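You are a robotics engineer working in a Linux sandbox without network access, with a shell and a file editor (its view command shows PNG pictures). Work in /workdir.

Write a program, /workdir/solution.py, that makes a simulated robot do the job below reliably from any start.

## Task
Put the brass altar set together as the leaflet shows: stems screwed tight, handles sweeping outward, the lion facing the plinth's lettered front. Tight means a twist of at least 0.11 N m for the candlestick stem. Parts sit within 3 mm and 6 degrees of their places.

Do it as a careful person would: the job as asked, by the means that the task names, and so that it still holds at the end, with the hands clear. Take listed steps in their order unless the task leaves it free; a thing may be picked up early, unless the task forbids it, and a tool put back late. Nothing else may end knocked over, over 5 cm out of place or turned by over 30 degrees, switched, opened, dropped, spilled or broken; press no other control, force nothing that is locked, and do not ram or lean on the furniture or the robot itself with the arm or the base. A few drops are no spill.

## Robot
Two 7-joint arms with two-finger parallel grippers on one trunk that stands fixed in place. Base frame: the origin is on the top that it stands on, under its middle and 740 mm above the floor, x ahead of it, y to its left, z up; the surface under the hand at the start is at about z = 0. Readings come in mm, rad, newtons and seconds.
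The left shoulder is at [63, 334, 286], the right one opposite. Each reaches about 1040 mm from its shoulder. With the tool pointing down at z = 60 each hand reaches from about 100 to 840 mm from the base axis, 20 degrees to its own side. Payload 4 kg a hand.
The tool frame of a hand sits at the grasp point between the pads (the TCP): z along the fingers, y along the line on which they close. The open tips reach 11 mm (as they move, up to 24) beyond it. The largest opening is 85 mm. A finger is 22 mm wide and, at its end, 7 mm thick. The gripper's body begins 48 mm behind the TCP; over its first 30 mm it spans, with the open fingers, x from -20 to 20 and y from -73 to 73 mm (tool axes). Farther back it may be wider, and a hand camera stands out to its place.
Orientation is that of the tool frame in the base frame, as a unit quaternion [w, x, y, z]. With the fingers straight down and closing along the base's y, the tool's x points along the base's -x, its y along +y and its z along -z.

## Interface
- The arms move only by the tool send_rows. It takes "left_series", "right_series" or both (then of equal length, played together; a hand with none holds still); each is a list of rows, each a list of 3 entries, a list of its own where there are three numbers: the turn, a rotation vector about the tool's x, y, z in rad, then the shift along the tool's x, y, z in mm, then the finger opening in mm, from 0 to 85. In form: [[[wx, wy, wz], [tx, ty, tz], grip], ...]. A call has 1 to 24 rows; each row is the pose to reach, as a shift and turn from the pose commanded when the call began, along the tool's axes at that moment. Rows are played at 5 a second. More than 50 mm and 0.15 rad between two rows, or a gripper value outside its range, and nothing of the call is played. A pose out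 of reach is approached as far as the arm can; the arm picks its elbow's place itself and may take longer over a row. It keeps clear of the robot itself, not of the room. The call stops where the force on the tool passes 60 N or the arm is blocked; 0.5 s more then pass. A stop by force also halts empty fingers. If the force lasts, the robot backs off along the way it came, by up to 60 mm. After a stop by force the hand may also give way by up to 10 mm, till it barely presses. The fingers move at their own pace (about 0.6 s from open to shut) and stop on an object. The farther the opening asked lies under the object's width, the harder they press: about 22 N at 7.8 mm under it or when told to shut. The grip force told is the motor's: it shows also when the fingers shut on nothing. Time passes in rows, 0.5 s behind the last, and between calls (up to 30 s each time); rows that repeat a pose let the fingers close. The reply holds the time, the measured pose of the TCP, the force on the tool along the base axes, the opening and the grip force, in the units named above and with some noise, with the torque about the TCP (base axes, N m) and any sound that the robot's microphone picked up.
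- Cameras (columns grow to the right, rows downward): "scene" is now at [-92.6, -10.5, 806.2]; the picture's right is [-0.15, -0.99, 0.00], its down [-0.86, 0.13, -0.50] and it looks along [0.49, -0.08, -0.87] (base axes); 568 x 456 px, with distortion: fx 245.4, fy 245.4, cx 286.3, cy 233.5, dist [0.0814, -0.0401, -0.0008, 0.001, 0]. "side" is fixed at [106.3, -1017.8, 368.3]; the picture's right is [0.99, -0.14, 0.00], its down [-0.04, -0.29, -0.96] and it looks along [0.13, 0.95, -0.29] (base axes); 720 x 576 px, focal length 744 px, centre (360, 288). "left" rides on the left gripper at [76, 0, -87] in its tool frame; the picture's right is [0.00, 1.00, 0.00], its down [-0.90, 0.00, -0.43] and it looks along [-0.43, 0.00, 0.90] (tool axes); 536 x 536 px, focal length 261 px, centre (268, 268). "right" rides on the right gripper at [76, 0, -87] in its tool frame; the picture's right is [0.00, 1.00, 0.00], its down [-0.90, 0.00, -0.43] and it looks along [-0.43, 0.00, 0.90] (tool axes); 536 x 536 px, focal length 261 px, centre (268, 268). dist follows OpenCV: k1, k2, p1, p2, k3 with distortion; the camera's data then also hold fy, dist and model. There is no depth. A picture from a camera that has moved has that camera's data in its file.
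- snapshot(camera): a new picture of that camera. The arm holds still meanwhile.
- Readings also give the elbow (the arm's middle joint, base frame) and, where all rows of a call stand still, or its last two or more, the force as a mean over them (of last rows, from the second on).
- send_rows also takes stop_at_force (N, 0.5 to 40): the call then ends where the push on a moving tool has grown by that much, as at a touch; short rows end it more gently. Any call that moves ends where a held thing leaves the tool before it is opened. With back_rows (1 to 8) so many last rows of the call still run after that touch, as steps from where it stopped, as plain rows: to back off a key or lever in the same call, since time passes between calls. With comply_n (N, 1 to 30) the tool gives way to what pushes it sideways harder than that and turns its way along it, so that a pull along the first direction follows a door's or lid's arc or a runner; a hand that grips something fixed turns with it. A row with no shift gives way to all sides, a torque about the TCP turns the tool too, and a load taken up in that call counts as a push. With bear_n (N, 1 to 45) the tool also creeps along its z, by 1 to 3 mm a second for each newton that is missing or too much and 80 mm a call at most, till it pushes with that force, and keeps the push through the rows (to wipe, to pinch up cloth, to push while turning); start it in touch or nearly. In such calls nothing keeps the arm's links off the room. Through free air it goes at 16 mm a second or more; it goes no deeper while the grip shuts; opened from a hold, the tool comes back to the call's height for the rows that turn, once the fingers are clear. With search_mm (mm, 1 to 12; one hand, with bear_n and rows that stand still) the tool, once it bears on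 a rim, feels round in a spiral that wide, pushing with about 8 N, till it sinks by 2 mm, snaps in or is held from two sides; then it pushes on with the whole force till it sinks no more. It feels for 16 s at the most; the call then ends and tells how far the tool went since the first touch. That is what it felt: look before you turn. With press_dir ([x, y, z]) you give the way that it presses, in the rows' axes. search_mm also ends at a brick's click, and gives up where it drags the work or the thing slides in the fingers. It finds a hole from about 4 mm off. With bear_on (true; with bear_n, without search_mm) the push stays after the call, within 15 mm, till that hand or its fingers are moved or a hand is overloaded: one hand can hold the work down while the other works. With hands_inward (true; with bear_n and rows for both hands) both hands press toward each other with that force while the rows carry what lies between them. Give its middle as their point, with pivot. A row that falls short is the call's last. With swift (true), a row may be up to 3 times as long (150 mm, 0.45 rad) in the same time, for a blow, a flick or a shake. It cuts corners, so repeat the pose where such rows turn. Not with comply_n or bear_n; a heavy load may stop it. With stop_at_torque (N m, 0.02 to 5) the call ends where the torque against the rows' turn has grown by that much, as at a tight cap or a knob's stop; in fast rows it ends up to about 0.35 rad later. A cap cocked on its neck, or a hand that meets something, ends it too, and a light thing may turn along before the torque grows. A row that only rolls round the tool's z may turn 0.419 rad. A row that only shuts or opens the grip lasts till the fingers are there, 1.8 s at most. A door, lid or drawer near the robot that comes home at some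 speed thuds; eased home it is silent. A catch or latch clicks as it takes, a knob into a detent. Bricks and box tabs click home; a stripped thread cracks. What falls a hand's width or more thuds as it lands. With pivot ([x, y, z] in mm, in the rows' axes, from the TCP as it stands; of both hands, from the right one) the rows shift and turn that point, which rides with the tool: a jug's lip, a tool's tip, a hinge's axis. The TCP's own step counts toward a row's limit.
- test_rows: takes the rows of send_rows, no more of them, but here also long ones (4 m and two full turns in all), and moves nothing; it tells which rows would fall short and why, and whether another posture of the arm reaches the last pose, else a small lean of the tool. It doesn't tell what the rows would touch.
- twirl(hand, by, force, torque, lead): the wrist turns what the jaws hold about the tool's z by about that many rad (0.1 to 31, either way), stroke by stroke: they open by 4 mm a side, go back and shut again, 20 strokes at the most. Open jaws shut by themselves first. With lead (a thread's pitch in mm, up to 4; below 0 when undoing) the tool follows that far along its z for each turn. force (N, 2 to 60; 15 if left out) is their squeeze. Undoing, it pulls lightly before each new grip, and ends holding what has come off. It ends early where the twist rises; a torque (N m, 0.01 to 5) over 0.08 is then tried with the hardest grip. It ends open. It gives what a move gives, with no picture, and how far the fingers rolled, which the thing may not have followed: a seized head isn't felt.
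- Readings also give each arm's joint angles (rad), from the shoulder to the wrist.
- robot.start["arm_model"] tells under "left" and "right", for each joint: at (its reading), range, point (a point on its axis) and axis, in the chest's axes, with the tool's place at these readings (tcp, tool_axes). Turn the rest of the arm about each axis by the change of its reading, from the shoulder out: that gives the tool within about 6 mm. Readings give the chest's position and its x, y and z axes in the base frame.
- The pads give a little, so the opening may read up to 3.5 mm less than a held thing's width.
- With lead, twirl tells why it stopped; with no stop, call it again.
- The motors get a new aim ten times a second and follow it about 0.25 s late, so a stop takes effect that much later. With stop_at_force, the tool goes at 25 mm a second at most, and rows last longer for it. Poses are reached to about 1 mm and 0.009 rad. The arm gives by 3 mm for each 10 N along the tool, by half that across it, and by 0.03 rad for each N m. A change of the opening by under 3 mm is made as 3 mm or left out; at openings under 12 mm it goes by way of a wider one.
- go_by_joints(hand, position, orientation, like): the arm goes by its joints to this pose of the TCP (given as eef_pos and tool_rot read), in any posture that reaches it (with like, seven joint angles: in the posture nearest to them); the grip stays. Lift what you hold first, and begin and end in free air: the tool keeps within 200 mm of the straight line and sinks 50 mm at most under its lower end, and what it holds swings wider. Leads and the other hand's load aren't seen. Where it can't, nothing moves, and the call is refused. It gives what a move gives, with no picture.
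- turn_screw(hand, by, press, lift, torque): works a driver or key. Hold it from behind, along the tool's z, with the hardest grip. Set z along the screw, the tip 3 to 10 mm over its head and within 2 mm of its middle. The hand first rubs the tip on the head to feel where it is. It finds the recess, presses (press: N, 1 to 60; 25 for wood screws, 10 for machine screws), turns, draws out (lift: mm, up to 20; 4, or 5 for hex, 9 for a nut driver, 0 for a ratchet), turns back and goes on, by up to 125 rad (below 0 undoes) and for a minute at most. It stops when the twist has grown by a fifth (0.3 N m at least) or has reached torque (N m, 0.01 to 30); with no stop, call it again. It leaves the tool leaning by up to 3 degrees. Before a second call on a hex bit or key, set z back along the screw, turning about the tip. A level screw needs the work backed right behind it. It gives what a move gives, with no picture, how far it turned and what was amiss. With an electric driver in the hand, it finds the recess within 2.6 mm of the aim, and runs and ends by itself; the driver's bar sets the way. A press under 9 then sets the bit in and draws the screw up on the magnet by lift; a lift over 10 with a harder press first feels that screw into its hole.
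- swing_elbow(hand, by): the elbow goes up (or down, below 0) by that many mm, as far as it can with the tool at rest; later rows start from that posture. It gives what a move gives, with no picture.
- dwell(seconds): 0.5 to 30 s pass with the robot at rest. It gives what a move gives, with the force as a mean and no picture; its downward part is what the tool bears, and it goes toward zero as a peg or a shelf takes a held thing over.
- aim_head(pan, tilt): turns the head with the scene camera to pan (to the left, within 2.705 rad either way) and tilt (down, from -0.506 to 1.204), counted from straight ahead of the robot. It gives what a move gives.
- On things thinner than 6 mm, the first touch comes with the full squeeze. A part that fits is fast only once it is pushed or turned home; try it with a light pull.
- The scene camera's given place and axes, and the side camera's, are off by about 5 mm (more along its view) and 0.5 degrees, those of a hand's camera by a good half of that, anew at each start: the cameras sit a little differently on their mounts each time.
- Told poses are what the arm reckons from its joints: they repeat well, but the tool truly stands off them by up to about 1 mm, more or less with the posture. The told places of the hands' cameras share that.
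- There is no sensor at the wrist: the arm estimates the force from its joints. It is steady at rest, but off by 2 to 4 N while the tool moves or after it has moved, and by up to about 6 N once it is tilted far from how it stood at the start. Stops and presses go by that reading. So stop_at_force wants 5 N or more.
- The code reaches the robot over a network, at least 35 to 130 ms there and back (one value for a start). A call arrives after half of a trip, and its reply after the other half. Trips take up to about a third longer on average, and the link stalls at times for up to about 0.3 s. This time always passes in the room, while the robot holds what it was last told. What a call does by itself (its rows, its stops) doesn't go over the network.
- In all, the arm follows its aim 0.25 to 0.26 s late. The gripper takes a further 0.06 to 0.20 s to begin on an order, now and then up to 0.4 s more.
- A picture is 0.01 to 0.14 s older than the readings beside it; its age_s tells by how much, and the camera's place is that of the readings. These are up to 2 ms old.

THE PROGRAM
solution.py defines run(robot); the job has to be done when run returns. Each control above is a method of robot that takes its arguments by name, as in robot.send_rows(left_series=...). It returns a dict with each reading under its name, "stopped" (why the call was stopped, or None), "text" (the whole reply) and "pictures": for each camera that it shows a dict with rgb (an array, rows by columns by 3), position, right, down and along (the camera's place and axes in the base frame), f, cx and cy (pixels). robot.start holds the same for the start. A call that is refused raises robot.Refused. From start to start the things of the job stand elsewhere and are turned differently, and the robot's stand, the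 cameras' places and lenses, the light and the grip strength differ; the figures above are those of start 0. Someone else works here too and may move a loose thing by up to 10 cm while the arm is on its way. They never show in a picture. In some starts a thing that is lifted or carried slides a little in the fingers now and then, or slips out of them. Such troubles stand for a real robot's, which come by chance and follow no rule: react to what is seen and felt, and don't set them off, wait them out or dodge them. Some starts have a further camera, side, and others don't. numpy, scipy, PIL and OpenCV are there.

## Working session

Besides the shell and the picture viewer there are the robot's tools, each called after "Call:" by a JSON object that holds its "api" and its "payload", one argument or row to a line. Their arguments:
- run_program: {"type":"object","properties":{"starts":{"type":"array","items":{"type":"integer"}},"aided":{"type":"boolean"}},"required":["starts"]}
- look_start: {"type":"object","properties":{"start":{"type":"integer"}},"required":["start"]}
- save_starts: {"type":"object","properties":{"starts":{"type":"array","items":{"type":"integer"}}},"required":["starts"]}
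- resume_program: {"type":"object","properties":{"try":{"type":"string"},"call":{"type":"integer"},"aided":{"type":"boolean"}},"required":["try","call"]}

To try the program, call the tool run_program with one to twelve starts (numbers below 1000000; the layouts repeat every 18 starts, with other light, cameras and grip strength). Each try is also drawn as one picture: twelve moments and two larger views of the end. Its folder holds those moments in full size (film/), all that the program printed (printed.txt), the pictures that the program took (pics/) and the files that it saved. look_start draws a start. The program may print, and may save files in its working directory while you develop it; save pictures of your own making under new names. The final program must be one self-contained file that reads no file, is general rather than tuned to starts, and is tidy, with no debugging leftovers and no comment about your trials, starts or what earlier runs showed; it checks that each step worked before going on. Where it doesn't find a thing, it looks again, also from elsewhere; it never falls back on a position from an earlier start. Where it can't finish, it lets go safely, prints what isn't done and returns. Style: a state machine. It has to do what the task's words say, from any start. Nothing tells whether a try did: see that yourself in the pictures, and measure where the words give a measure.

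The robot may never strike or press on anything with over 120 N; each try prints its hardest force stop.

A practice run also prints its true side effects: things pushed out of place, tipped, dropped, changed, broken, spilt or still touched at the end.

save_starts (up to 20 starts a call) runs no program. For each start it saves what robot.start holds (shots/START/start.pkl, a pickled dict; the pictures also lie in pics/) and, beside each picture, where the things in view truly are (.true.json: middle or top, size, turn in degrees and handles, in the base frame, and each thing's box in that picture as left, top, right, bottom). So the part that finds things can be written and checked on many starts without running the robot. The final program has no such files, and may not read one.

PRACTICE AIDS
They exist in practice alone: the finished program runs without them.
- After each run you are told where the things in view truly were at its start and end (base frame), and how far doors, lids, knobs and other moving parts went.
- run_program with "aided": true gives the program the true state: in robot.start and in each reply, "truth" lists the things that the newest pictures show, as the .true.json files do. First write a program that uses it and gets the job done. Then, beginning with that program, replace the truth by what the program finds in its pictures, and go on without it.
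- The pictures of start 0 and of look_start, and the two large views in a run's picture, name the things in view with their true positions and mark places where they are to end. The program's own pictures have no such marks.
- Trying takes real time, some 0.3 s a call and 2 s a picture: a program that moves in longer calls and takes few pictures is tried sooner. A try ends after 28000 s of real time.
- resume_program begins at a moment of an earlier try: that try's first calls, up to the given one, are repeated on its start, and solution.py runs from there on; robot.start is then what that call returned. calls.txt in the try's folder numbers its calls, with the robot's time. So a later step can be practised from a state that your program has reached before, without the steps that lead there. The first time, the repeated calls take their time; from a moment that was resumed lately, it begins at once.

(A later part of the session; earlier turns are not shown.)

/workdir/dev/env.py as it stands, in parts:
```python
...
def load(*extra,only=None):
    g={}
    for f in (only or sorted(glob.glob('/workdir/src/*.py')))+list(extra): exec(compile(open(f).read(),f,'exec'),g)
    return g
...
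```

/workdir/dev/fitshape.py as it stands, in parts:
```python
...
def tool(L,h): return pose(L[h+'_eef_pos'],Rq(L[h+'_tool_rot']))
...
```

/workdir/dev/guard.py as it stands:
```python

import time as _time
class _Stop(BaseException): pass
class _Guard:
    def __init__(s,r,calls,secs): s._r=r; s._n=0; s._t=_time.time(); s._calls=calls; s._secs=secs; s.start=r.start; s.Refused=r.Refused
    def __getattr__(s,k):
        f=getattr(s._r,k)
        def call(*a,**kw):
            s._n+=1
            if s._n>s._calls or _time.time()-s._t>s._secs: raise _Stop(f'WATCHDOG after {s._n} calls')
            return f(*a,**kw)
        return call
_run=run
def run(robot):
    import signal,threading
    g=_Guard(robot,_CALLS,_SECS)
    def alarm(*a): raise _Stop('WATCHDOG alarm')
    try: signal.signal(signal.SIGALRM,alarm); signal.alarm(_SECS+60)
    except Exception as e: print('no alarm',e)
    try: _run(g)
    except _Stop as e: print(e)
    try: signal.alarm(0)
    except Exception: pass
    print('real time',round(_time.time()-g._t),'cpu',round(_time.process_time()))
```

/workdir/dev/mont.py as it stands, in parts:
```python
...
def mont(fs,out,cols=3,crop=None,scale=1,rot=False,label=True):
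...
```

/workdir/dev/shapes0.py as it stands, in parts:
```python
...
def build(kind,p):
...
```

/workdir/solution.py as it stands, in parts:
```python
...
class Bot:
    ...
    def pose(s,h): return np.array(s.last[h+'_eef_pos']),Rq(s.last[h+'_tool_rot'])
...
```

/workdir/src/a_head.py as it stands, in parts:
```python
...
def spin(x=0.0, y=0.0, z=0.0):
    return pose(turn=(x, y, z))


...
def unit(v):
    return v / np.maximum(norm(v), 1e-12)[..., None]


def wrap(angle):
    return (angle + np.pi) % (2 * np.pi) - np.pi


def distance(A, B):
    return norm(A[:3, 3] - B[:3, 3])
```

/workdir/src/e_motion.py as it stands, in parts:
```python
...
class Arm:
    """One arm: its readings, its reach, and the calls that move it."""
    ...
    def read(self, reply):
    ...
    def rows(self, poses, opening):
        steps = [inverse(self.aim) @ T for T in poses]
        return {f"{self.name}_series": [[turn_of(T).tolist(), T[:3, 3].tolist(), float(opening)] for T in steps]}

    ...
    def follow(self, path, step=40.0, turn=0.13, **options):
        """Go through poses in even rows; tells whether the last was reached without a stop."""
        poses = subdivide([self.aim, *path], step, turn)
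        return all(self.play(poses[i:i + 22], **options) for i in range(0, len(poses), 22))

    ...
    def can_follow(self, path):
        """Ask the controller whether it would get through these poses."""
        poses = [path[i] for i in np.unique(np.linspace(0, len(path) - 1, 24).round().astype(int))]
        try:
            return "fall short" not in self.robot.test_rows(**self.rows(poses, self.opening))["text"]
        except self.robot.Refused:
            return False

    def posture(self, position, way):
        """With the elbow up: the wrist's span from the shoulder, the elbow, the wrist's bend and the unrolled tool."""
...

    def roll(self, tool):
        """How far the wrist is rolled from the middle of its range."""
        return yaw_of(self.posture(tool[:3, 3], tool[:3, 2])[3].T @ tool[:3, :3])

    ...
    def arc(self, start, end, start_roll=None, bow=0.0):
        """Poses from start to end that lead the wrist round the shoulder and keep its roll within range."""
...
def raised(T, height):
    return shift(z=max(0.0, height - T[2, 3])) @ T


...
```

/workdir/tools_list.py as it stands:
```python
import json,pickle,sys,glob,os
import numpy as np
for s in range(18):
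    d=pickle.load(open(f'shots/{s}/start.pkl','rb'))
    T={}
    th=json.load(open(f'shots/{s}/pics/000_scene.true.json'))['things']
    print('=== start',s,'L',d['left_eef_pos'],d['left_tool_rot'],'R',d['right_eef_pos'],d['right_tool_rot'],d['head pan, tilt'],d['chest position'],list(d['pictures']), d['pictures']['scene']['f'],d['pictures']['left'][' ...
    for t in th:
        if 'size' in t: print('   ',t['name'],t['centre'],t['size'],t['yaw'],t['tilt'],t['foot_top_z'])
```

```bash
cd /workdir && python3 -c "
from dev.mont import mont
mont(['runs/003_start9/leaf%d.pkl'%i for i in range(4)],'v/leaf.png',cols=2,scale=1.4)
"; python3 tools_list.py | sed -n '150,260p' | cut -c1-120; cat runs/003_start9/calls.txt | head -5; python3 - <<'E'
import pickle
d=pickle.load(open('/workdir/shots/0/start.pkl','rb'))
print({k:(v if k not in('pictures','text') else '...') for k,v in d.items()})
print({k:v for k,v in d['pictures']['scene'].items() if k!='rgb'})
print({k:v for k,v in d['pictures']['left'].items() if k!='rgb'})
E
```

```text
    gift box leaflet [551.0, -480.0, 133.0] [420.0, 193.0, 265.0] 90.0 0 [0.0, 265.0]
=== start 11 L [204.1, 637.7, 328.7] [0.0, 0.001, 1.0, 0.0] R [375.9, -15.6, 327.8] [0.0, 0.001, 1.0, 0.0] [0.319, 1.201
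    altar plinth [343.0, 206.0, 31.0] [300.0, 110.0, 61.0] -85.0 0 [0.0, 61.0]
    brass urn [370.0, -36.0, 51.0] [118.0, 84.0, 102.0] -76.0 0 [0.0, 102.0]
    urn handle [189.0, -1.0, 45.0] [34.0, 12.0, 72.0] -127.0 0 [9.0, 81.0]
    urn handle [151.0, -53.0, 45.0] [34.0, 12.0, 72.0] -127.0 0 [9.0, 81.0]
    lion lid [116.0, -160.0, 32.0] [53.0, 53.0, 63.0] -60.0 0 [0.0, 63.0]
    drip pan [192.0, 150.0, 7.0] [54.0, 54.0, 13.0] -110.0 0 [0.0, 13.0]
    candle socket [135.0, 266.0, 16.0] [24.0, 24.0, 31.0] 172.0 0 [0.0, 31.0]
    drip pan [253.0, 523.0, 7.0] [54.0, 54.0, 13.0] 143.0 0 [0.0, 13.0]
    candle socket [410.0, 427.0, 16.0] [24.0, 24.0, 31.0] 142.0 0 [0.0, 31.0]
    candlestick stem [338.0, 476.0, 14.0] [28.0, 28.0, 90.0] -76.0 91 [-1.0, 28.0]
    candlestick stem [359.0, -197.0, 14.0] [28.0, 28.0, 90.0] -162.0 91 [-1.0, 28.0]
    gift box leaflet [551.0, -180.0, 133.0] [420.0, 193.0, 265.0] 90.0 0 [0.0, 265.0]
    handle stand [170.0, -27.0, 10.0] [120.0, 45.0, 20.0] -127.0 0 [0.0, 20.0]
    altar set leaflet [576.0, 578.0, 133.0] [420.0, 193.0, 265.0] -94.0 0 [0.0, 265.0]
=== start 12 L [373.5, -46.0, 245.2] [0.0, 0.0, 1.0, 0.0] R [168.3, -662.4, 324.6] [0.0, 0.001, 1.0, 0.001] [-0.471, 1.1
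    altar plinth [354.0, -198.0, 31.0] [300.0, 110.0, 61.0] -90.0 0 [0.0, 61.0]
    brass urn [373.0, -464.0, 51.0] [118.0, 84.0, 102.0] -72.0 0 [0.0, 102.0]
    urn handle [212.0, -535.0, 45.0] [34.0, 12.0, 72.0] -71.0 0 [9.0, 81.0]
    urn handle [233.0, -596.0, 45.0] [34.0, 12.0, 72.0] -71.0 0 [9.0, 81.0]
    lion lid [262.0, -400.0, 32.0] [53.0, 53.0, 63.0] 172.0 0 [0.0, 63.0]
    drip pan [206.0, -241.0, 7.0] [54.0, 54.0, 13.0] 92.0 0 [0.0, 13.0]
    candle socket [108.0, 44.0, 16.0] [24.0, 24.0, 31.0] 80.0 0 [0.0, 31.0]
    drip pan [459.0, -113.0, 7.0] [54.0, 54.0, 13.0] -18.0 0 [0.0, 13.0]
    candle socket [239.0, -65.0, 16.0] [24.0, 24.0, 31.0] 8.0 0 [0.0, 31.0]
    candlestick stem [371.0, 57.0, 14.0] [28.0, 28.0, 90.0] 36.0 91 [-1.0, 28.0]
    candlestick stem [300.0, -596.0, 45.0] [28.0, 28.0, 90.0] -93.0 0 [0.0, 91.0]
    altar set leaflet [568.0, 177.0, 133.0] [420.0, 193.0, 265.0] -92.0 0 [0.0, 265.0]
    handle stand [223.0, -566.0, 10.0] [120.0, 45.0, 20.0] -71.0 0 [0.0, 20.0]
=== start 13 L [487.6, 503.5, 341.1] [0.0, 0.0, 1.0, 0.0] R [376.0, -2.7, 353.8] [0.0, 0.001, 1.0, 0.0] [0.237, 1.072] [
    altar plinth [381.0, 213.0, 31.0] [300.0, 110.0, 61.0] -94.0 0 [0.0, 61.0]
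    brass urn [379.0, -72.0, 51.0] [118.0, 84.0, 102.0] 96.0 0 [0.0, 102.0]
    urn handle [248.0, -43.0, 45.0] [34.0, 12.0, 72.0] -61.0 0 [9.0, 81.0]
    urn handle [280.0, -100.0, 45.0] [34.0, 12.0, 72.0] -61.0 0 [9.0, 81.0]
    lion lid [260.0, 58.0, 32.0] [53.0, 53.0, 63.0] -68.0 0 [0.0, 63.0]
    candle socket [206.0, 129.0, 16.0] [24.0, 24.0, 31.0] 81.0 0 [0.0, 31.0]
    drip pan [317.0, 570.0, 7.0] [54.0, 54.0, 13.0] -45.0 0 [0.0, 13.0]
    candle socket [339.0, 408.0, 16.0] [24.0, 24.0, 31.0] 6.0 0 [0.0, 31.0]
    candlestick stem [158.0, 304.0, 14.0] [28.0, 28.0, 90.0] 94.0 91 [-1.0, 28.0]
    candlestick stem [299.0, -215.0, 45.0] [28.0, 28.0, 90.0] -55.0 0 [0.0, 91.0]
    altar set leaflet [589.0, 556.0, 133.0] [420.0, 193.0, 265.0] -85.0 0 [0.0, 265.0]
    handle stand [264.0, -72.0, 10.0] [120.0, 45.0, 20.0] -61.0 0 [0.0, 20.0]
    gift box leaflet [551.0, -180.0, 133.0] [420.0, 193.0, 265.0] 90.0 0 [0.0, 265.0]
    baked mooncake [750.0, 435.0, 16.0] [55.0, 55.0, 31.0] 90.0 0 [0.0, 31.0]
=== start 14 L [374.9, -35.4, 267.9] [0.0, -0.001, 1.0, 0.0] R [415.6, -644.8, 282.9] [0.0, 0.0, 1.0, 0.0] [-0.398, 1.11
    altar plinth [360.0, -150.0, 31.0] [300.0, 110.0, 61.0] -90.0 0 [0.0, 61.0]
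    brass urn [375.0, -386.0, 51.0] [118.0, 84.0, 102.0] -72.0 0 [0.0, 102.0]
    urn handle [219.0, -519.0, 45.0] [34.0, 12.0, 72.0] -71.0 0 [9.0, 81.0]
    urn handle [240.0, -580.0, 45.0] [34.0, 12.0, 72.0] -71.0 0 [9.0, 81.0]
    lion lid [206.0, -420.0, 32.0] [53.0, 53.0, 63.0] 153.0 0 [0.0, 63.0]
    drip pan [228.0, -248.0, 7.0] [54.0, 54.0, 13.0] 52.0 0 [0.0, 13.0]
    candle socket [110.0, 169.0, 16.0] [24.0, 24.0, 31.0] 154.0 0 [0.0, 31.0]
    drip pan [174.0, -111.0, 7.0] [54.0, 54.0, 13.0] 59.0 0 [0.0, 13.0]
    candle socket [420.0, 48.0, 16.0] [24.0, 24.0, 31.0] 6.0 0 [0.0, 31.0]
    candlestick stem [254.0, 82.0, 14.0] [28.0, 28.0, 90.0] -125.0 91 [-1.0, 28.0]
    candlestick stem [393.0, -523.0, 14.0] [28.0, 28.0, 90.0] -89.0 91 [-1.0, 28.0]
    gift box leaflet [551.0, -530.0, 133.0] [420.0, 193.0, 265.0] 90.0 0 [0.0, 265.0]
    handle stand [230.0, -550.0, 10.0] [120.0, 45.0, 20.0] -71.0 0 [0.0, 20.0]
    altar set leaflet [557.0, 210.0, 133.0] [420.0, 193.0, 265.0] -88.0 0 [0.0, 265.0]
=== start 15 L [434.3, 394.0, 267.2] [0.0, 0.0, 1.0, 0.0] R [374.7, -26.8, 342.1] [0.0, 0.0, 1.0, 0.0] [0.274, 1.173] [0
    altar plinth [360.0, 200.0, 31.0] [300.0, 110.0, 61.0] -90.0 0 [0.0, 61.0]
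    brass urn [139.0, 64.0, 51.0] [118.0, 84.0, 102.0] 61.0 0 [0.0, 102.0]
    urn handle [298.0, -75.0, 45.0] [34.0, 12.0, 72.0] -105.0 0 [9.0, 81.0]
    urn handle [281.0, -137.0, 45.0] [34.0, 12.0, 72.0] -105.0 0 [9.0, 81.0]
    lion lid [465.0, 169.0, 32.0] [53.0, 53.0, 63.0] -149.0 0 [0.0, 63.0]
    drip pan [395.0, 664.0, 7.0] [54.0, 54.0, 13.0] 130.0 0 [0.0, 13.0]
    candle socket [250.0, 130.0, 16.0] [24.0, 24.0, 31.0] -5.0 0 [0.0, 31.0]
    drip pan [240.0, 467.0, 7.0] [54.0, 54.0, 13.0] 138.0 0 [0.0, 13.0]
    candle socket [216.0, 263.0, 16.0] [24.0, 24.0, 31.0] -13.0 0 [0.0, 31.0]
    candlestick stem [400.0, 446.0, 45.0] [28.0, 28.0, 90.0] -103.0 0 [0.0, 91.0]
    candlestick stem [414.0, -45.0, 45.0] [28.0, 28.0, 90.0] -73.0 0 [0.0, 91.0]
    altar set leaflet [564.0, 567.0, 133.0] [420.0, 193.0, 265.0] -89.0 0 [0.0, 265.0]
    handle stand [290.0, -107.0, 10.0] [120.0, 45.0, 20.0] -105.0 0 [0.0, 20.0]
    gift box leaflet [551.0, -180.0, 133.0] [420.0, 193.0, 265.0] 90.0 0 [0.0, 265.0]
=== start 16 L [433.2, 154.2, 288.7] [0.0, 0.0, 1.0, 0.0] R [449.2, -306.1, 334.8] [0.0, 0.0, 1.0, 0.0] [0.089, 1.201] [
    altar plinth [292.0, 59.0, 31.0] [300.0, 110.0, 61.0] -89.0 0 [0.0, 61.0]
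    brass urn [108.0, -140.0, 51.0] [118.0, 84.0, 102.0] 108.0 0 [0.0, 102.0]
    urn handle [330.0, -182.0, 45.0] [34.0, 12.0, 72.0] -107.0 0 [9.0, 81.0]
    urn handle [311.0, -244.0, 45.0] [34.0, 12.0, 72.0] -107.0 0 [9.0, 81.0]
    lion lid [222.0, -413.0, 32.0] [53.0, 53.0, 63.0] -94.0 0 [0.0, 63.0]
    drip pan [410.0, 87.0, 7.0] [54.0, 54.0, 13.0] -10.0 0 [0.0, 13.0]
    candle socket [37.0, 221.0, 16.0] [24.0, 24.0, 31.0] -119.0 0 [0.0, 31.0]
    drip pan [296.0, 422.0, 7.0] [54.0, 54.0, 13.0] 110.0 0 [0.0, 13.0]
    candle socket [304.0, 343.0, 16.0] [24.0, 24.0, 31.0] 130.0 0 [0.0, 31.0]
    candlestick stem [164.0, 262.0, 14.0] [28.0, 28.0, 90.0] -100.0 91 [-1.0, 28.0]
    candlestick stem [292.0, -346.0, 45.0] [28.0, 28.0, 90.0] -113.0 0 [0.0, 91.0]
    gift box leaflet [501.0, -330.0, 133.0] [420.0, 193.0, 265.0] 90.0 0 [0.0, 265.0]
    altar set leaflet [498.0, 404.0, 133.0] [420.0, 193.0, 265.0] -94.0 0 [0.0, 265.0]
=== start 17 L [428.1, 469.9, 323.0] [0.0, 0.001, 1.0, 0.0] R [372.9, 49.3, 330.1] [0.0, 0.0, 1.0, 0.001] [0.316, 1.096]
    altar plinth [360.0, 200.0, 31.0] [300.0, 110.0, 61.0] -90.0 0 [0.0, 61.0]
    brass urn [373.0, -35.0, 51.0] [118.0, 84.0, 102.0] -73.0 0 [0.0, 102.0]
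    urn handle [206.0, -65.0, 45.0] [34.0, 12.0, 72.0] -89.0 0 [9.0, 81.0]
    urn handle [207.0, -130.0, 45.0] [34.0, 12.0, 72.0] -89.0 0 [9.0, 81.0]
    lion lid [234.0, 66.0, 32.0] [53.0, 53.0, 63.0] -58.0 0 [0.0, 63.0]
    drip pan [209.0, 327.0, 7.0] [54.0, 54.0, 13.0] 74.0 0 [0.0, 13.0]
    candle socket [183.0, 434.0, 16.0] [24.0, 24.0, 31.0] 121.0 0 [0.0, 31.0]
    drip pan [358.0, 565.0, 7.0] [54.0, 54.0, 13.0] 84.0 0 [0.0, 13.0]
    candle socket [215.0, 524.0, 16.0] [24.0, 24.0, 31.0] 126.0 0 [0.0, 31.0]
    candlestick stem [326.0, 426.0, 14.0] [28.0, 28.0, 90.0] -5.0 91 [-1.0, 28.0]
    candlestick stem [347.0, -170.0, 45.0] [28.0, 28.0, 90.0] -101.0 0 [0.0, 91.0]
    altar set leaflet [560.0, 573.0, 133.0] [420.0, 193.0, 265.0] -94.0 0 [0.0, 265.0]
    gift box leaflet [551.0, -180.0, 133.0] [420.0, 193.0, 265.0] 90.0 0 [0.0, 265.0]
    handle stand [206.0, -98.0, 10.0] [120.0, 45.0, 20.0] -89.0 0 [0.0, 20.0]
1 5.4 s send_rows
2 5.4 s snapshot
3 7.6 s send_rows
4 7.6 s snapshot
5 9.3 s send_rows
{'stopped': None, 'text': '...', 'time': 0.0, 'left_eef_pos': [542.0, -40.1, 323.0], 'left_tool_rot': [0.0, 0.0, 1.0, 0.0], 'left_force': [0.0, 0.0, 0.0], 'left_torque': [0.0, 0.0, 0.0], 'left_gripper_width': 85.2, 'left_grip_force': 0.0, 'left_joint angles': [0.672, 0.782, 0.061, 0.635, -0.044, 1.726, 2.508], 'left_elbow': [295.9, 149.9, 584.2], 'right_eef_pos': [416.6, -455.3, 313.2], 'right_tool_rot': [0.002, -0.002, 1.0, 0.0], 'right_force': [0.0, 0.0, 0.0], 'right_torque': [0.0, 0.0, 0.0], 'right_gripper_width': 85.2, 'right_grip_force': 0.1, 'right_joint angles': [0.342, 0.208, 0.845, 1.669, -0.162, 1.333, -2.608], 'right_elbow': [149.0, -306.0, 697.2], 'chest position': [0.0, 0.0, 285.8], 'chest axes': [[1.0, -0.0002, 0.0], [0.0002, 1.0, 0.0], [0.0, 0.0, 1.0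]], 'head pan, tilt': [-0.155, 1.051], 'pictures': '...', 'arm_model': {'left': {'at': [0.67143, 0.78156, 0.06126, 0.6346, -0.04398, 1.72561, 2.50734], 'range': [[-3.05433, 3.05433], [-2.19911, 2.19911], [-3.05433, 3.05433], [0.03491, 2.53073], [-3.05433, 3.05433], [-2.04204, 2.04204], [-3.05433, 3.05433]], 'point': [[60.0, 330.0, -128.3], [63.3, 334.2, 0.0], [183.3, 247.0, 149.4], [295.6, 149.7, 298.4], [457.7, 22.5, 330.4], [541.9, -39.7, 346.8], [541.8, -40.0, 179.4]], 'axis': [[0.0, 0.0, -1.0], [0.622, 0.783, 0.0], [0.5515, -0.4381, 0.7099], [0.5868, 0.8086, 0.0431], [0.7956, -0.5857, 0.1548], [0.5929, 0.8053, -0.0003], [0.0004, -0.0006, -1.0]], 'slides': [False, False, False, False, False, False, False], 'tcp': [541.9, -40.1, 37.3], 'tool_axes': [[-1.0, 0.0004, -0.0004], [0.0004, 1.0, -0.0006], [0.0004, -0.0006, -1.0]]}, 'right': {'at': [0.34139, 0.20769, 0.84561, 1.66871, -0.16179, 1.33396, -2.60735], 'range': [[-3.05433, 3.05433], [-2.19911, 2.19911], [-3.05433, 3.05433], [0.03491, 2.53073], [-3.05433, 3.05433], [-2.04204, 2.04204], [-3.05433, 3.05433]], 'point': [[60.0, -330.0, -128.3], [61.8, -335.1, 0.0], [104.8, -326.5, 205.9], [148.7, -306.5, 410.8], [326.6, -403.5, 361.5], [415.5, -455.5, 336.9], [416.2, -455.3, 169.5]], 'axis': [[0.0, 0.0, 1.0], [-0.3348, 0.9423, 0.0], [-0.1944, -0.0691, -0.9785], [0.4679, 0.8702, -0.1544], [-0.839, 0.4923, 0.2318], [0.5065, 0.8622, 0.0023], [-0.0037, -0.0005, 1.0]], 'slides': [False, False, False, False, False, False, False], 'tcp': [416.8, -455.2, 27.4], 'tool_axes': [[-1.0, -0.0031, -0.0037], [-0.0031, 1.0, 0.0005], [0.0037, 0.0005, -1.0]]}}}
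{'position': array([-92.6, -10.5, 806.2]), 'right': array([-0.1543, -0.988 ,  0.    ]), 'down': array([-0.8569,  0.1339, -0.4977]), 'along': array([ 0.4918, -0.0768, -0.8673]), 'f': 245.4, 'cx': 286.3, 'cy': 233.5, 'fy': 245.4, 'dist': array([ 0.0814, -0.0401, -0.0008,  0.001 ,  0.    ]), 'model': 'radial', 'age_s': 0.045}
{'position': array([465.2, -39.9, 410.5]), 'right': array([ 4.e-04,  1.e+00, -8.e-04]), 'down': array([ 0.9022, -0.    ,  0.4312]), 'along': array([ 4.312e-01, -9.000e-04, -9.022e-01]), 'f': 261.3, 'cx': 268.0, 'cy': 268.0, 'age_s': 0.033}
```

View /workdir/v/leaf.png

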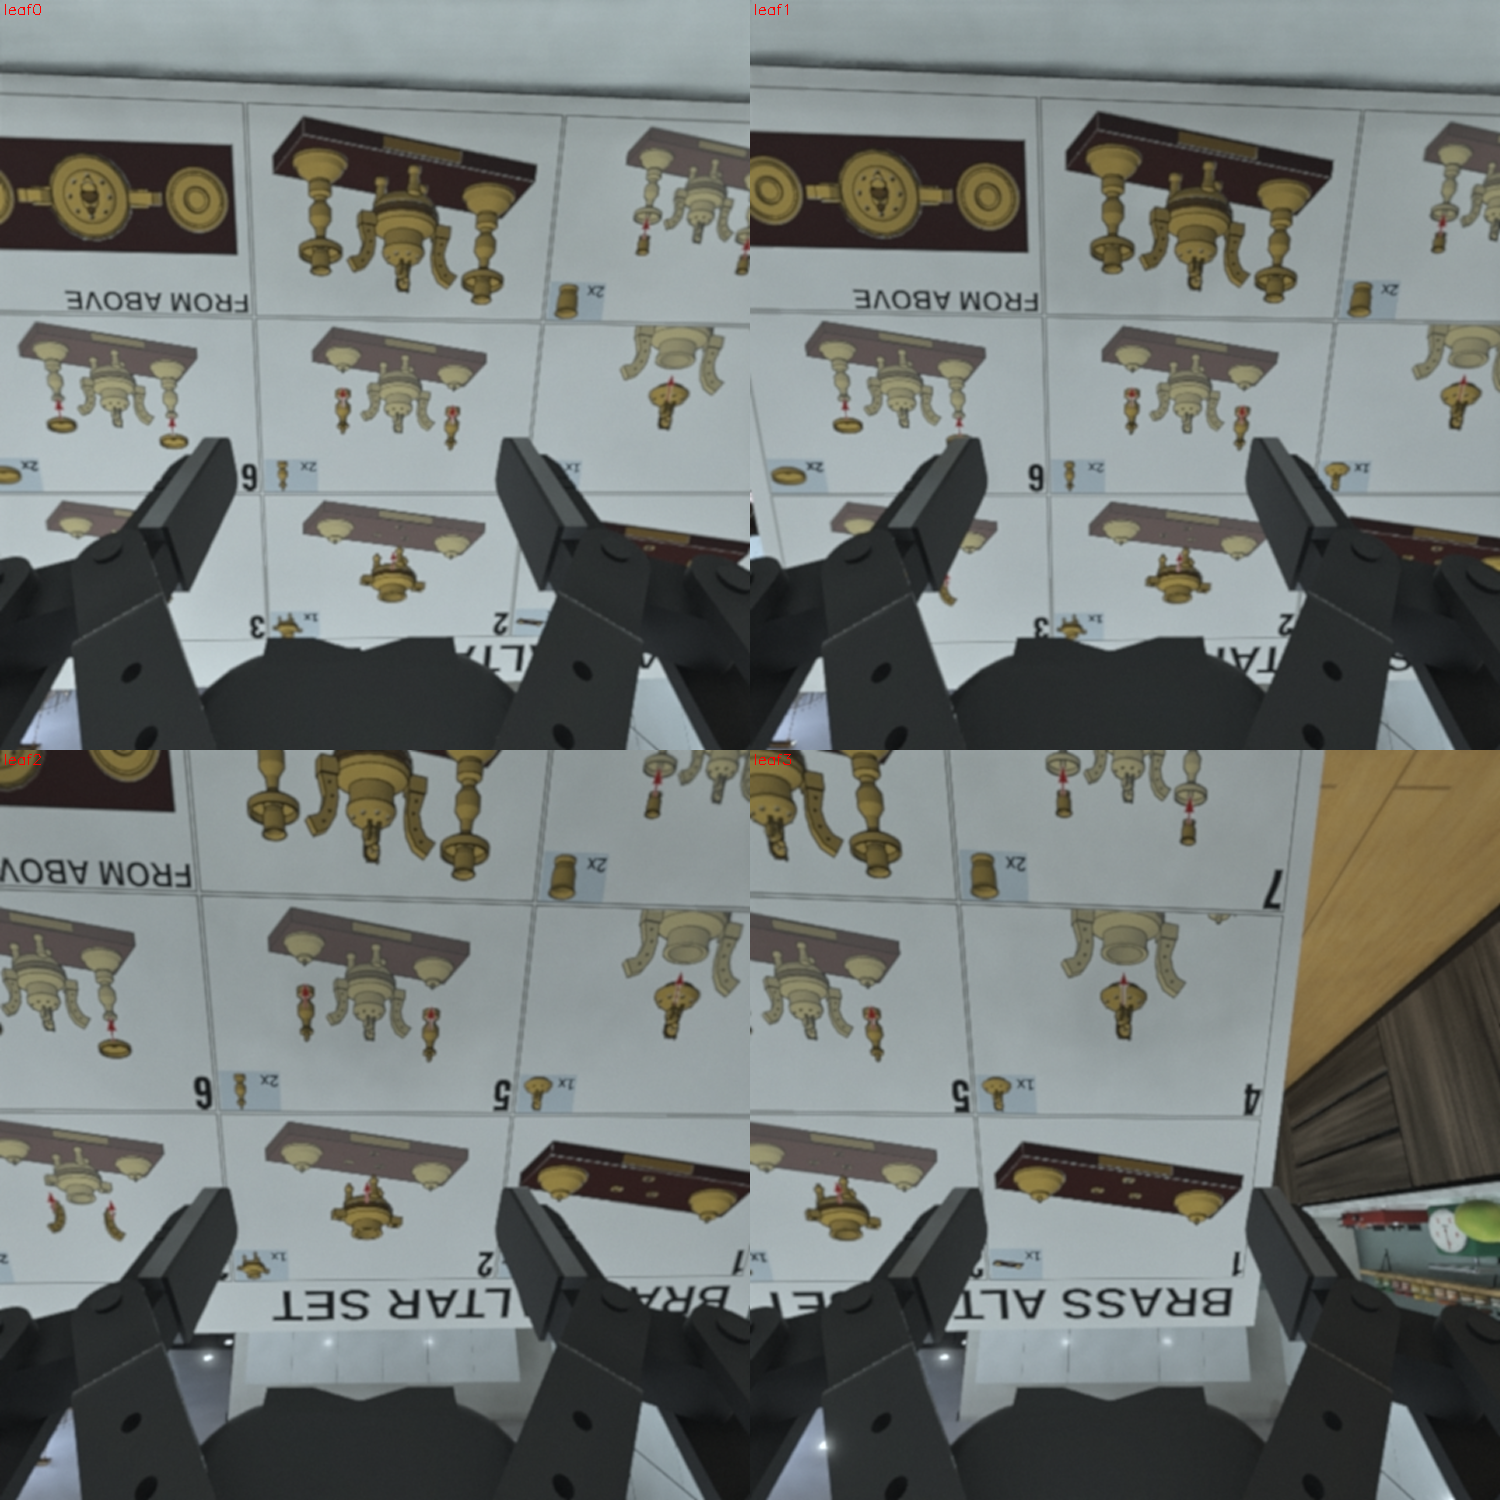

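```bash
cd /workdir && cat > dev/build.sh <<'E'
#!/bin/bash
# usage: dev/build.sh [dev files...]  -> solution.py (with watchdog when dev files are given)
cd /workdir
cat src/*.py "$@" > solution.py
if [ $# -gt 0 ]; then cat dev/guard.py >> solution.py; fi
python3 -c "import ast;ast.parse(open('solution.py').read())" && wc -l solution.py
E
chmod +x dev/build.sh
cat > dev/x2.py <<'E'

_CALLS,_SECS=80,200
import pickle
def upright(x,y,z,yaw): return pose((x,y,z),(0,0,yaw))@TOOL_DOWN
def run(robot):
    arms=[Arm(robot,n) for n in HANDS]
    truth={t['name']+str(t.get('centre')):t for t in robot.start.get('truth',[])}
    out=[]
    def go(arm,goal):
        A=raised(arm.aim,305)
        path=[A]+arm.arc(A,goal,arm.roll_sign*(arm.joints[4]+arm.joints[6]))
        ok=arm.can_follow(path)
        r=arm.follow(path)
        print(arm.name,goal[:3,3].round(),'can',ok,'did',r,'err %.1f'%distance(arm.tool,goal),'roll %.2f'%arm.roll(goal),'act %.2f'%(arm.roll_sign*(arm.joints[4]+arm.joints[6])),'j',arm.joints,'elbow',arm.elbow,arm.posture(goal[:3,3],goal[:3,2])[1].round())
    def snap(name,arm=None):
        r=robot.snapshot(camera=name)
        for t in r.get('truth',[]): truth[t['name']+str(t.get('centre'))]=t
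        out.append(dict(name=name,pic=r['pictures'][name],tool=None if arm is None else arm.tool,width=None if arm is None else arm.width))
    def park(arm): go(arm,upright(130,arm.side*660,400,np.pi+arm.side*1.2))
    for arm in arms: park(arm)
    robot.aim_head(pan=0.0,tilt=1.0); snap('scene')
    for arm in arms:
        for x,y in ((330,500),(300,300),(300,100)):
            go(arm,upright(x,arm.side*y,330,np.pi)); snap(arm.name,arm)
        park(arm)
    pickle.dump(dict(views=out,truth=list(truth.values())),open('survey.pkl','wb'))
E
dev/build.sh dev/x2.py
```

```text
811 solution.py
```

Call:
{"api": "run_program", "payload": {
  "starts": [8],
  "aided": true
}}

```text
start 8: the program ran to its end; ended at 49 s after 31 calls; force stops 0; side effects: none; picture: runs/007_start8/film.png
truly, at the start (base frame, mm): altar plinth middle [379.0, -105.0, 31.0], turned 90.0 degrees; brass urn middle [153.0, -125.0, 51.0], turned -10.0 degrees; urn handle middle [230.0, -451.0, 45.0], turned -55.0 degrees; urn handle middle [267.0, -505.0, 45.0], turned -55.0 degrees; lion lid middle [485.0, -224.0, 32.0], turned -88.0 degrees; drip pan middle [268.0, -43.0, 7.0], turned 77.0 degrees; candle socket middle [310.0, 350.0, 16.0], turned 172.0 degrees; drip pan middle [245.0, 47.0, 7.0], turned 161.0 degrees; candle socket middle [336.0, 261.0, 16.0], turned -151.0 degrees; candlestick stem middle [277.0, 175.0, 14.0], turned -149.0 degrees; candlestick stem middle [366.0, -404.0, 14.0], turned 178.0 degrees; gift box leaflet middle [551.0, -480.0, 133.0], turned 90.0 degrees; red gift box right lid wing middle [595.0, -6.0, 2.0], turned to 0.0 degrees (shut 90.0, open 0.0); altar set leaflet middle [538.0, 279.0, 133.0], turned -89.0 degrees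; red gift box lid flap middle [530.0, -100.0, 2.0], turned to -0.0 degrees (shut 90.0, open 0.0); red gift box left lid wing middle [595.0, -195.0, 2.0], turned to 0.0 degrees (shut 90.0, open 0.0)
truly, at the end (base frame, mm): altar plinth middle [379.0, -105.0, 31.0], turned 90.0 degrees; brass urn middle [153.0, -125.0, 51.0], turned -10.0 degrees; urn handle middle [230.0, -451.0, 45.0], turned -55.0 degrees; urn handle middle [267.0, -505.0, 45.0], turned -55.0 degrees; lion lid middle [485.0, -224.0, 32.0], turned -88.0 degrees; drip pan middle [268.0, -43.0, 7.0], turned 77.0 degrees; candle socket middle [310.0, 350.0, 16.0], turned 172.0 degrees; drip pan middle [245.0, 47.0, 7.0], turned 161.0 degrees; candle socket middle [336.0, 261.0, 16.0], turned -151.0 degrees; candlestick stem middle [277.0, 175.0, 14.0], turned -149.0 degrees; candlestick stem middle [366.0, -404.0, 14.0], turned 178.0 degrees; handle stand middle [249.0, -478.0, 10.0], turned -55.0 degrees
truly, parts that move: red gift box right lid wing turns from 90 (shut) to 0 (open) degrees: 0 at the start, 0 to 0 on the way, 0 at the end; red gift box lid flap turns from 90 (shut) to 0 (open) degrees: -0 at the start, -0 to -0 on the way, -0 at the end; red gift box left lid wing turns from 90 (shut) to 0 (open) degrees: 0 at the start, 0 to 0 on the way, 0 at the end; red gift box left back ear turns from 90 (shut) to 0 (open) degrees: 0 at the start, 0 to 0 on the way, 0 at the end; red gift box lid turns from 90 (shut) to 0 (open) degrees: -0 at the start, -0 to -0 on the way, -0 at the end
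left [130. 660. 400.] can False did True err 1.0 roll 0.16 act 0.18 j [-0.679  0.044  0.74   1.525 -0.035  1.581  0.218] elbow [ 72.9 349.8 706.1] [ 65. 352. 706.]
right [ 130. -660.  400.] can False did True err 0.6 roll -0.16 act -0.16 j [-2.007  0.098 -0.714  1.484  0.061  1.587  0.096] elbow [  38.  -360.1  705. ] [  65. -352.  706.]
left [330. 500. 330.] can True did True err 0.5 roll 0.56 act 0.57 j [-0.262  0.017  0.312  1.77  -0.007  1.351  0.578] elbow [ 67.9 337.9 706.1] [ 70. 336. 706.]
left [300. 300. 330.] can True did True err 0.7 roll -0.12 act -0.12 j [ 0.106 -0.162 -0.01   1.932  0.     1.368 -0.115] elbow [ -7.  343.1 700.8] [ -6. 338. 701.]
left [300. 100. 330.] can True did True err 1.1 roll -0.76 act -0.76 j [ 0.41   0.072 -0.379  1.717  0.03   1.354 -0.794] elbow [ 88.2 324.1 706.1] [ 78. 313. 706.]
left [130. 660. 400.] can True did True err 0.8 roll 0.16 act 0.18 j [-0.761  0.051  0.653  1.52  -0.031  1.585  0.216] elbow [ 73.  351.9 705.8] [ 65. 352. 706.]
right [ 330. -500.  330.] can True did True err 0.6 roll -0.56 act -0.55 j [-1.621  0.133 -1.178  1.73   0.129  1.367  0.422] elbow [  47.9 -378.9  704.1] [  70. -336.  706.]
right [ 300. -300.  330.] can True did True err 0.8 roll 0.12 act -0.14 j [-1.379 -0.41  -0.979  1.904 -0.337  1.482  0.473] elbow [  19. -162.  670.] [  -6. -338.  701.]
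right [ 300. -100.  330.] can True did True err 1.0 roll 0.76 act 0.54 j [-1.326 -0.66  -1.253  1.696 -0.621  1.663  0.086] elbow [-13.  -78.1 614.7] [  78. -313.  706.]
right [ 130. -660.  400.] can False did False err 105.9 roll -0.16 act -0.15 j [-3.061 -0.323 -1.546  1.511 -0.325  1.628  0.478] elbow [ 198.  -307.1  682.9] [  65. -352.  706.]
real time 35 cpu 1
```

```bash
cd /workdir && python3 - <<'E'
import re
s=open('src/e_motion.py').read()
s=s.replace('''    def roll(self, tool):''','''    def angles(self, tool):
        """The joint angles of that posture."""
        span, elbow, bend, frame = self.posture(tool[:3, 3], tool[:3, 2])
        wrist = tool[:3, 3] - self.wrist * tool[:3, 2]
        out, upper, fore = unit((wrist - self.shoulder) * [1, 1, 0]), unit(elbow - self.shoulder), unit(wrist - elbow)
        across = np.cross(UP, out)
        twist = np.arctan2(tool[:3, 2] @ across, tool[:3, 2] @ np.cross(across, fore))
        return [-self.roll_sign * np.arctan2(out[1], out[0]), np.arctan2(upper @ out, upper[2]), 0.0,
                np.arccos(upper @ fore), self.roll_sign * twist, bend, self.roll_sign * wrap(self.roll(tool) - twist)]

    def roll(self, tool):''')
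open('src/e_motion.py','w').write(s)
E
cat > dev/x3.py <<'E'

_CALLS,_SECS=120,200
import pickle
def upright(x,y,z,yaw): return pose((x,y,z),(0,0,yaw))@TOOL_DOWN
def run(robot):
    arms=[Arm(robot,n) for n in HANDS]
    def go(arm,goal):
        like=[float(a) for a in arm.angles(goal)]
        path=arm.arc(arm.aim,goal,arm.roll_sign*(arm.joints[4]+arm.joints[6]))
        try: print('   test:',robot.test_rows(**arm.rows([path[i] for i in np.unique(np.linspace(0, len(path) - 1, 24).round().astype(int))],85))['text'])
        except robot.Refused as e: print('   test refused',e)
        try:
            r=robot.go_by_joints(hand=arm.name,position=goal[:3,3].tolist(),orientation=np.roll(Rotation.from_matrix(goal[:3,:3]).as_quat(),1).tolist(),like=like)
            arm.read(r); arm.aim=goal
            print(arm.name,goal[:3,3].round(),'t',r['time'],'err %.1f'%distance(arm.tool,goal),'like',np.round(like,2),'j',arm.joints.round(2),r['text'][:200].replace('\n',' | '))
        except robot.Refused as e:
            print(arm.name,goal[:3,3].round(),'like',np.round(like,2),'REFUSED',e)
            print('   rows',arm.follow(path),arm.joints)
    def park(arm): go(arm,upright(130,arm.side*720,400,np.pi+arm.side*1.2))
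    for arm in arms: arm.follow([raised(arm.aim,330)])
    for arm in arms: park(arm)
    for arm in arms:
        for x,y in ((330,500),(300,300),(300,100)):
            go(arm,upright(x,arm.side*y,330,np.pi))
        go(arm,upright(300,0,300,np.pi+1.2)@spin(x=0.5))
        go(arm,upright(300,0,300,np.pi-1.2)@spin(x=0.5))
        go(arm,upright(300,0,300,np.pi-1.2)@spin(y=0.6))
        go(arm,upright(300,0,300,np.pi)@spin(y=-0.6))
        go(arm,upright(300,0,300,np.pi)@spin(y=0.7))
        park(arm)
E
dev/build.sh dev/x3.py
```

```text
825 solution.py
```

Call:
{"api": "run_program", "payload": {
  "starts": [8],
  "aided": true
}}

```text
start 8: the program ran to its end; ended at 101 s after 42 calls; force stops 0; side effects: none; picture: runs/008_start8/film.png
truly, at the start (base frame, mm): altar plinth middle [379.0, -105.0, 31.0], turned 90.0 degrees; brass urn middle [153.0, -125.0, 51.0], turned -10.0 degrees; urn handle middle [230.0, -451.0, 45.0], turned -55.0 degrees; urn handle middle [267.0, -505.0, 45.0], turned -55.0 degrees; lion lid middle [485.0, -224.0, 32.0], turned -88.0 degrees; drip pan middle [268.0, -43.0, 7.0], turned 77.0 degrees; candle socket middle [310.0, 350.0, 16.0], turned 172.0 degrees; drip pan middle [245.0, 47.0, 7.0], turned 161.0 degrees; candle socket middle [336.0, 261.0, 16.0], turned -151.0 degrees; candlestick stem middle [277.0, 175.0, 14.0], turned -149.0 degrees; candlestick stem middle [366.0, -404.0, 14.0], turned 178.0 degrees; gift box leaflet middle [551.0, -480.0, 133.0], turned 90.0 degrees; red gift box right lid wing middle [595.0, -6.0, 2.0], turned to 0.0 degrees (shut 90.0, open 0.0); altar set leaflet middle [538.0, 279.0, 133.0], turned -89.0 degrees; red gift box lid flap middle [530.0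, -100.0, 2.0], turned to -0.0 degrees (shut 90.0, open 0.0); red gift box left lid wing middle [595.0, -195.0, 2.0], turned to 0.0 degrees (shut 90.0, open 0.0)
truly, at the end (base frame, mm): altar plinth middle [379.0, -105.0, 31.0], turned 90.0 degrees; brass urn middle [153.0, -125.0, 51.0], turned -10.0 degrees; urn handle middle [230.0, -451.0, 45.0], turned -55.0 degrees; urn handle middle [267.0, -505.0, 45.0], turned -55.0 degrees; lion lid middle [485.0, -224.0, 32.0], turned -88.0 degrees; drip pan middle [268.0, -43.0, 7.0], turned 77.0 degrees; candle socket middle [310.0, 350.0, 16.0], turned 172.0 degrees; drip pan middle [245.0, 47.0, 7.0], turned 161.0 degrees; candle socket middle [336.0, 261.0, 16.0], turned -151.0 degrees; candlestick stem middle [277.0, 175.0, 14.0], turned -149.0 degrees; candlestick stem middle [366.0, -404.0, 14.0], turned 178.0 degrees
truly, parts that move: red gift box right lid wing turns from 90 (shut) to 0 (open) degrees: 0 at the start, 0 to 0 on the way, 0 at the end; red gift box lid flap turns from 90 (shut) to 0 (open) degrees: -0 at the start, -0 to -0 on the way, -0 at the end; red gift box left lid wing turns from 90 (shut) to 0 (open) degrees: 0 at the start, 0 to 0 on the way, 0 at the end; red gift box left back ear turns from 90 (shut) to 0 (open) degrees: 0 at the start, 0 to 0 on the way, 0 at the end; red gift box lid turns from 90 (shut) to 0 (open) degrees: -0 at the start, -0 to -0 on the way, -0 at the end
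 left_eef_pos: [130.2, 720.1, 400.2] | left_tool_rot: [0.0, 0.826, 0.564, -0.001] | left_force: [0.7, 1.5, 0.8] | left_torque: [-0.13, 0.22, 0.09] | left_gripper_width: 85.1 | left_grip_force: 0.1 | lef
   test: every row is in reach
right [300.   0. 300.] t 69.2 err 0.7 like [ 0.63  0.42  0.    1.48 -0.42  1.54  0.64] j [ 0.59  0.42 -0.06  1.48 -0.4   1.53  0.63] time: 69.2 | left_eef_pos: [130.2, 720.1, 400.2] | left_tool_rot: [0.0, 0.826, 0.564, -0.001] | left_force: [0.7, 1.5, 0.8] | left_torque: [-0.13, 0.21, 0.09] | left_gripper_width: 85.1 | left_grip_force: 0.1 | lef
   test: every row is in reach
right [300.   0. 300.] t 79.5 err 0.5 like [ 1.22  0.02  0.    1.99  0.5   0.85 -2.7 ] j [ 1.21  0.03 -0.01  1.98  0.5   0.85 -2.69] time: 79.5 | left_eef_pos: [130.2, 720.1, 400.2] | left_tool_rot: [0.0, 0.826, 0.564, -0.001] | left_force: [0.7, 1.6, 0.8] | left_torque: [-0.15, 0.21, 0.08] | left_gripper_width: 85.1 | left_grip_force: 0.1 | lef
   test: every row is in reach
right [300.   0. 300.] t 82.9 err 0.5 like [ 1.23  0.55  0.    1.3   0.39  1.75 -2.45] j [ 1.23  0.55  0.01  1.3   0.39  1.74 -2.44] time: 82.9 | left_eef_pos: [130.2, 720.1, 400.2] | left_tool_rot: [0.0, 0.826, 0.564, -0.001] | left_force: [0.7, 1.5, 0.9] | left_torque: [-0.15, 0.23, 0.08] | left_gripper_width: 85.1 | left_grip_force: 0.0 | lef
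   test: every row is in reach
right [300.   0. 300.] t 88.8 err 0.6 like [ 0.67  0.57  0.    1.27 -0.37  1.78 -0.66] j [ 0.65  0.57 -0.04  1.27 -0.35  1.77 -0.67] time: 88.8 | left_eef_pos: [130.2, 720.1, 400.2] | left_tool_rot: [0.0, 0.826, 0.564, -0.001] | left_force: [0.7, 1.5, 0.9] | left_torque: [-0.15, 0.22, 0.07] | left_gripper_width: 85.1 | left_grip_force: 0.0 | lef
   test: every row is in reach
right [300.   0. 300.] t 93.1 err 0.7 like [ 1.45  0.15  0.    1.97  0.81  1.08 -1.87] j [ 1.41  0.15 -0.04  1.97  0.81  1.08 -1.87] time: 93.1 | left_eef_pos: [130.2, 720.1, 400.2] | left_tool_rot: [0.0, 0.826, 0.564, -0.001] | left_force: [0.8, 1.5, 0.8] | left_torque: [-0.14, 0.23, 0.07] | left_gripper_width: 85.1 | left_grip_force: 0.0 | lef
   test: every row is in reach
right [ 130. -720.  400.] t 101.1 err 0.4 like [-1.39  0.2   0.    1.34  0.    1.61  0.19] j [-1.41  0.2  -0.02  1.34  0.    1.6   0.19] time: 101.1 | left_eef_pos: [130.2, 720.1, 400.2] | left_tool_rot: [0.0, 0.826, 0.564, -0.001] | left_force: [0.4, 1.7, 0.3] | left_torque: [-0.16, 0.17, 0.07] | left_gripper_width: 85.1 | left_grip_force: 0.1 | le
real time 55 cpu 1
```

```bash
cd /workdir && cut -c1-230 runs/008_start8/printed.txt | sed 's/time: .*//' 
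```

```text
   test: left hand would fall short: row 16, 17, 18, 19, 20, 21, 22 (row 16: joint 6, 7 at its end (1 is at the shoulder); short by 20.0 mm and 3.089 rad; another posture of the arm reaches the last pose)
left [130. 720. 400.] t 9.3 err 0.3 like [-1.39  0.2   0.    1.34  0.    1.61  0.19] j [-1.37  0.19  0.03  1.34 -0.    1.6   0.2 ] 
   test: right hand would fall short: row 11, 12, 13, 14, 15 (row 11: joint 6, 7 at its end (1 is at the shoulder); short by 20.0 mm and 3.159 rad; another posture of the arm reaches the last pose)
right [ 130. -720.  400.] t 16.3 err 0.5 like [-1.39  0.2   0.    1.34  0.    1.61  0.19] j [-1.44  0.2  -0.05  1.34  0.01  1.6   0.18] 
   test: every row is in reach
left [330. 500. 330.] t 19.3 err 0.6 like [-0.56  0.03  0.    1.76  0.    1.36  0.56] j [-0.69  0.03 -0.13  1.76  0.    1.35  0.56] 
   test: every row is in reach
left [300. 300. 330.] t 22.1 err 0.8 like [ 0.12 -0.16  0.    1.93 -0.    1.37 -0.12] j [ 0.1  -0.16 -0.02  1.93  0.    1.37 -0.12] 
   test: every row is in reach
left [300. 100. 330.] t 24.8 err 0.7 like [ 0.76  0.06  0.    1.72 -0.    1.36 -0.76] j [ 0.74  0.06 -0.03  1.72  0.    1.36 -0.77] 
   test: every row is in reach
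left [300.   0. 300.] t 29.1 err 0.4 like [ 0.79  0.58  0.    1.2  -0.2   1.82 -2.  ] j [ 0.79  0.58  0.    1.2  -0.21  1.82 -2.  ] 
   test: every row is in reach
left [300.   0. 300.] t 34.8 err 0.4 like [ 1.31  0.26  0.    1.71  0.52  1.28 -0.29] j [ 1.26  0.26 -0.05  1.7   0.53  1.28 -0.3 ] 
   test: every row is in reach
left [300.   0. 300.] t 38.7 err 0.4 like [ 0.76 -0.08  0.    2.15 -0.46  0.57  0.77] j [ 0.8  -0.08  0.04  2.15 -0.45  0.57  0.76] 
   test: every row is in reach
left [300.   0. 300.] t 43.6 err 0.6 like [ 0.67  0.57  0.    1.27 -0.37  1.78 -0.66] j [ 0.66  0.57 -0.01  1.27 -0.36  1.78 -0.66] 
   test: every row is in reach
left [300.   0. 300.] t 47.9 err 0.7 like [ 1.45  0.15  0.    1.97  0.81  1.08 -1.87] j [ 1.4   0.16 -0.05  1.96  0.81  1.09 -1.87] 
   test: every row is in reach
left [130. 720. 400.] t 55.8 err 0.3 like [-1.39  0.2   0.    1.34  0.    1.61  0.19] j [-1.41  0.2  -0.02  1.34  0.    1.61  0.19] 
   test: every row is in reach
right [ 330. -500.  330.] t 58.9 err 0.2 like [-0.56  0.03  0.    1.76  0.    1.36  0.56] j [-0.7   0.04 -0.14  1.75  0.01  1.36  0.56] 
   test: every row is in reach
right [ 300. -300.  330.] t 61.7 err 0.3 like [ 0.12 -0.16  0.    1.93 -0.    1.37 -0.12] j [ 0.09 -0.16 -0.03  1.93 -0.    1.37 -0.12] 
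   test: every row is in reach
right [ 300. -100.  330.] t 64.3 err 0.7 like [ 0.76  0.06  0.    1.72 -0.    1.36 -0.76] j [ 0.61  0.07 -0.17  1.72  0.01  1.36 -0.78] 
   test: every row is in reach
right [300.   0. 300.] t 69.2 err 0.7 like [ 0.63  0.42  0.    1.48 -0.42  1.54  0.64] j [ 0.59  0.42 -0.06  1.48 -0.4   1.53  0.63] 
   test: every row is in reach
right [300.   0. 300.] t 79.5 err 0.5 like [ 1.22  0.02  0.    1.99  0.5   0.85 -2.7 ] j [ 1.21  0.03 -0.01  1.98  0.5   0.85 -2.69] 
   test: every row is in reach
right [300.   0. 300.] t 82.9 err 0.5 like [ 1.23  0.55  0.    1.3   0.39  1.75 -2.45] j [ 1.23  0.55  0.01  1.3   0.39  1.74 -2.44] 
   test: every row is in reach
right [300.   0. 300.] t 88.8 err 0.6 like [ 0.67  0.57  0.    1.27 -0.37  1.78 -0.66] j [ 0.65  0.57 -0.04  1.27 -0.35  1.77 -0.67] 
   test: every row is in reach
right [300.   0. 300.] t 93.1 err 0.7 like [ 1.45  0.15  0.    1.97  0.81  1.08 -1.87] j [ 1.41  0.15 -0.04  1.97  0.81  1.08 -1.87] 
   test: every row is in reach
right [ 130. -720.  400.] t 101.1 err 0.4 like [-1.39  0.2   0.    1.34  0.    1.61  0.19] j [-1.41  0.2  -0.02  1.34  0.    1.6   0.19] 
real time 55 cpu 1
```

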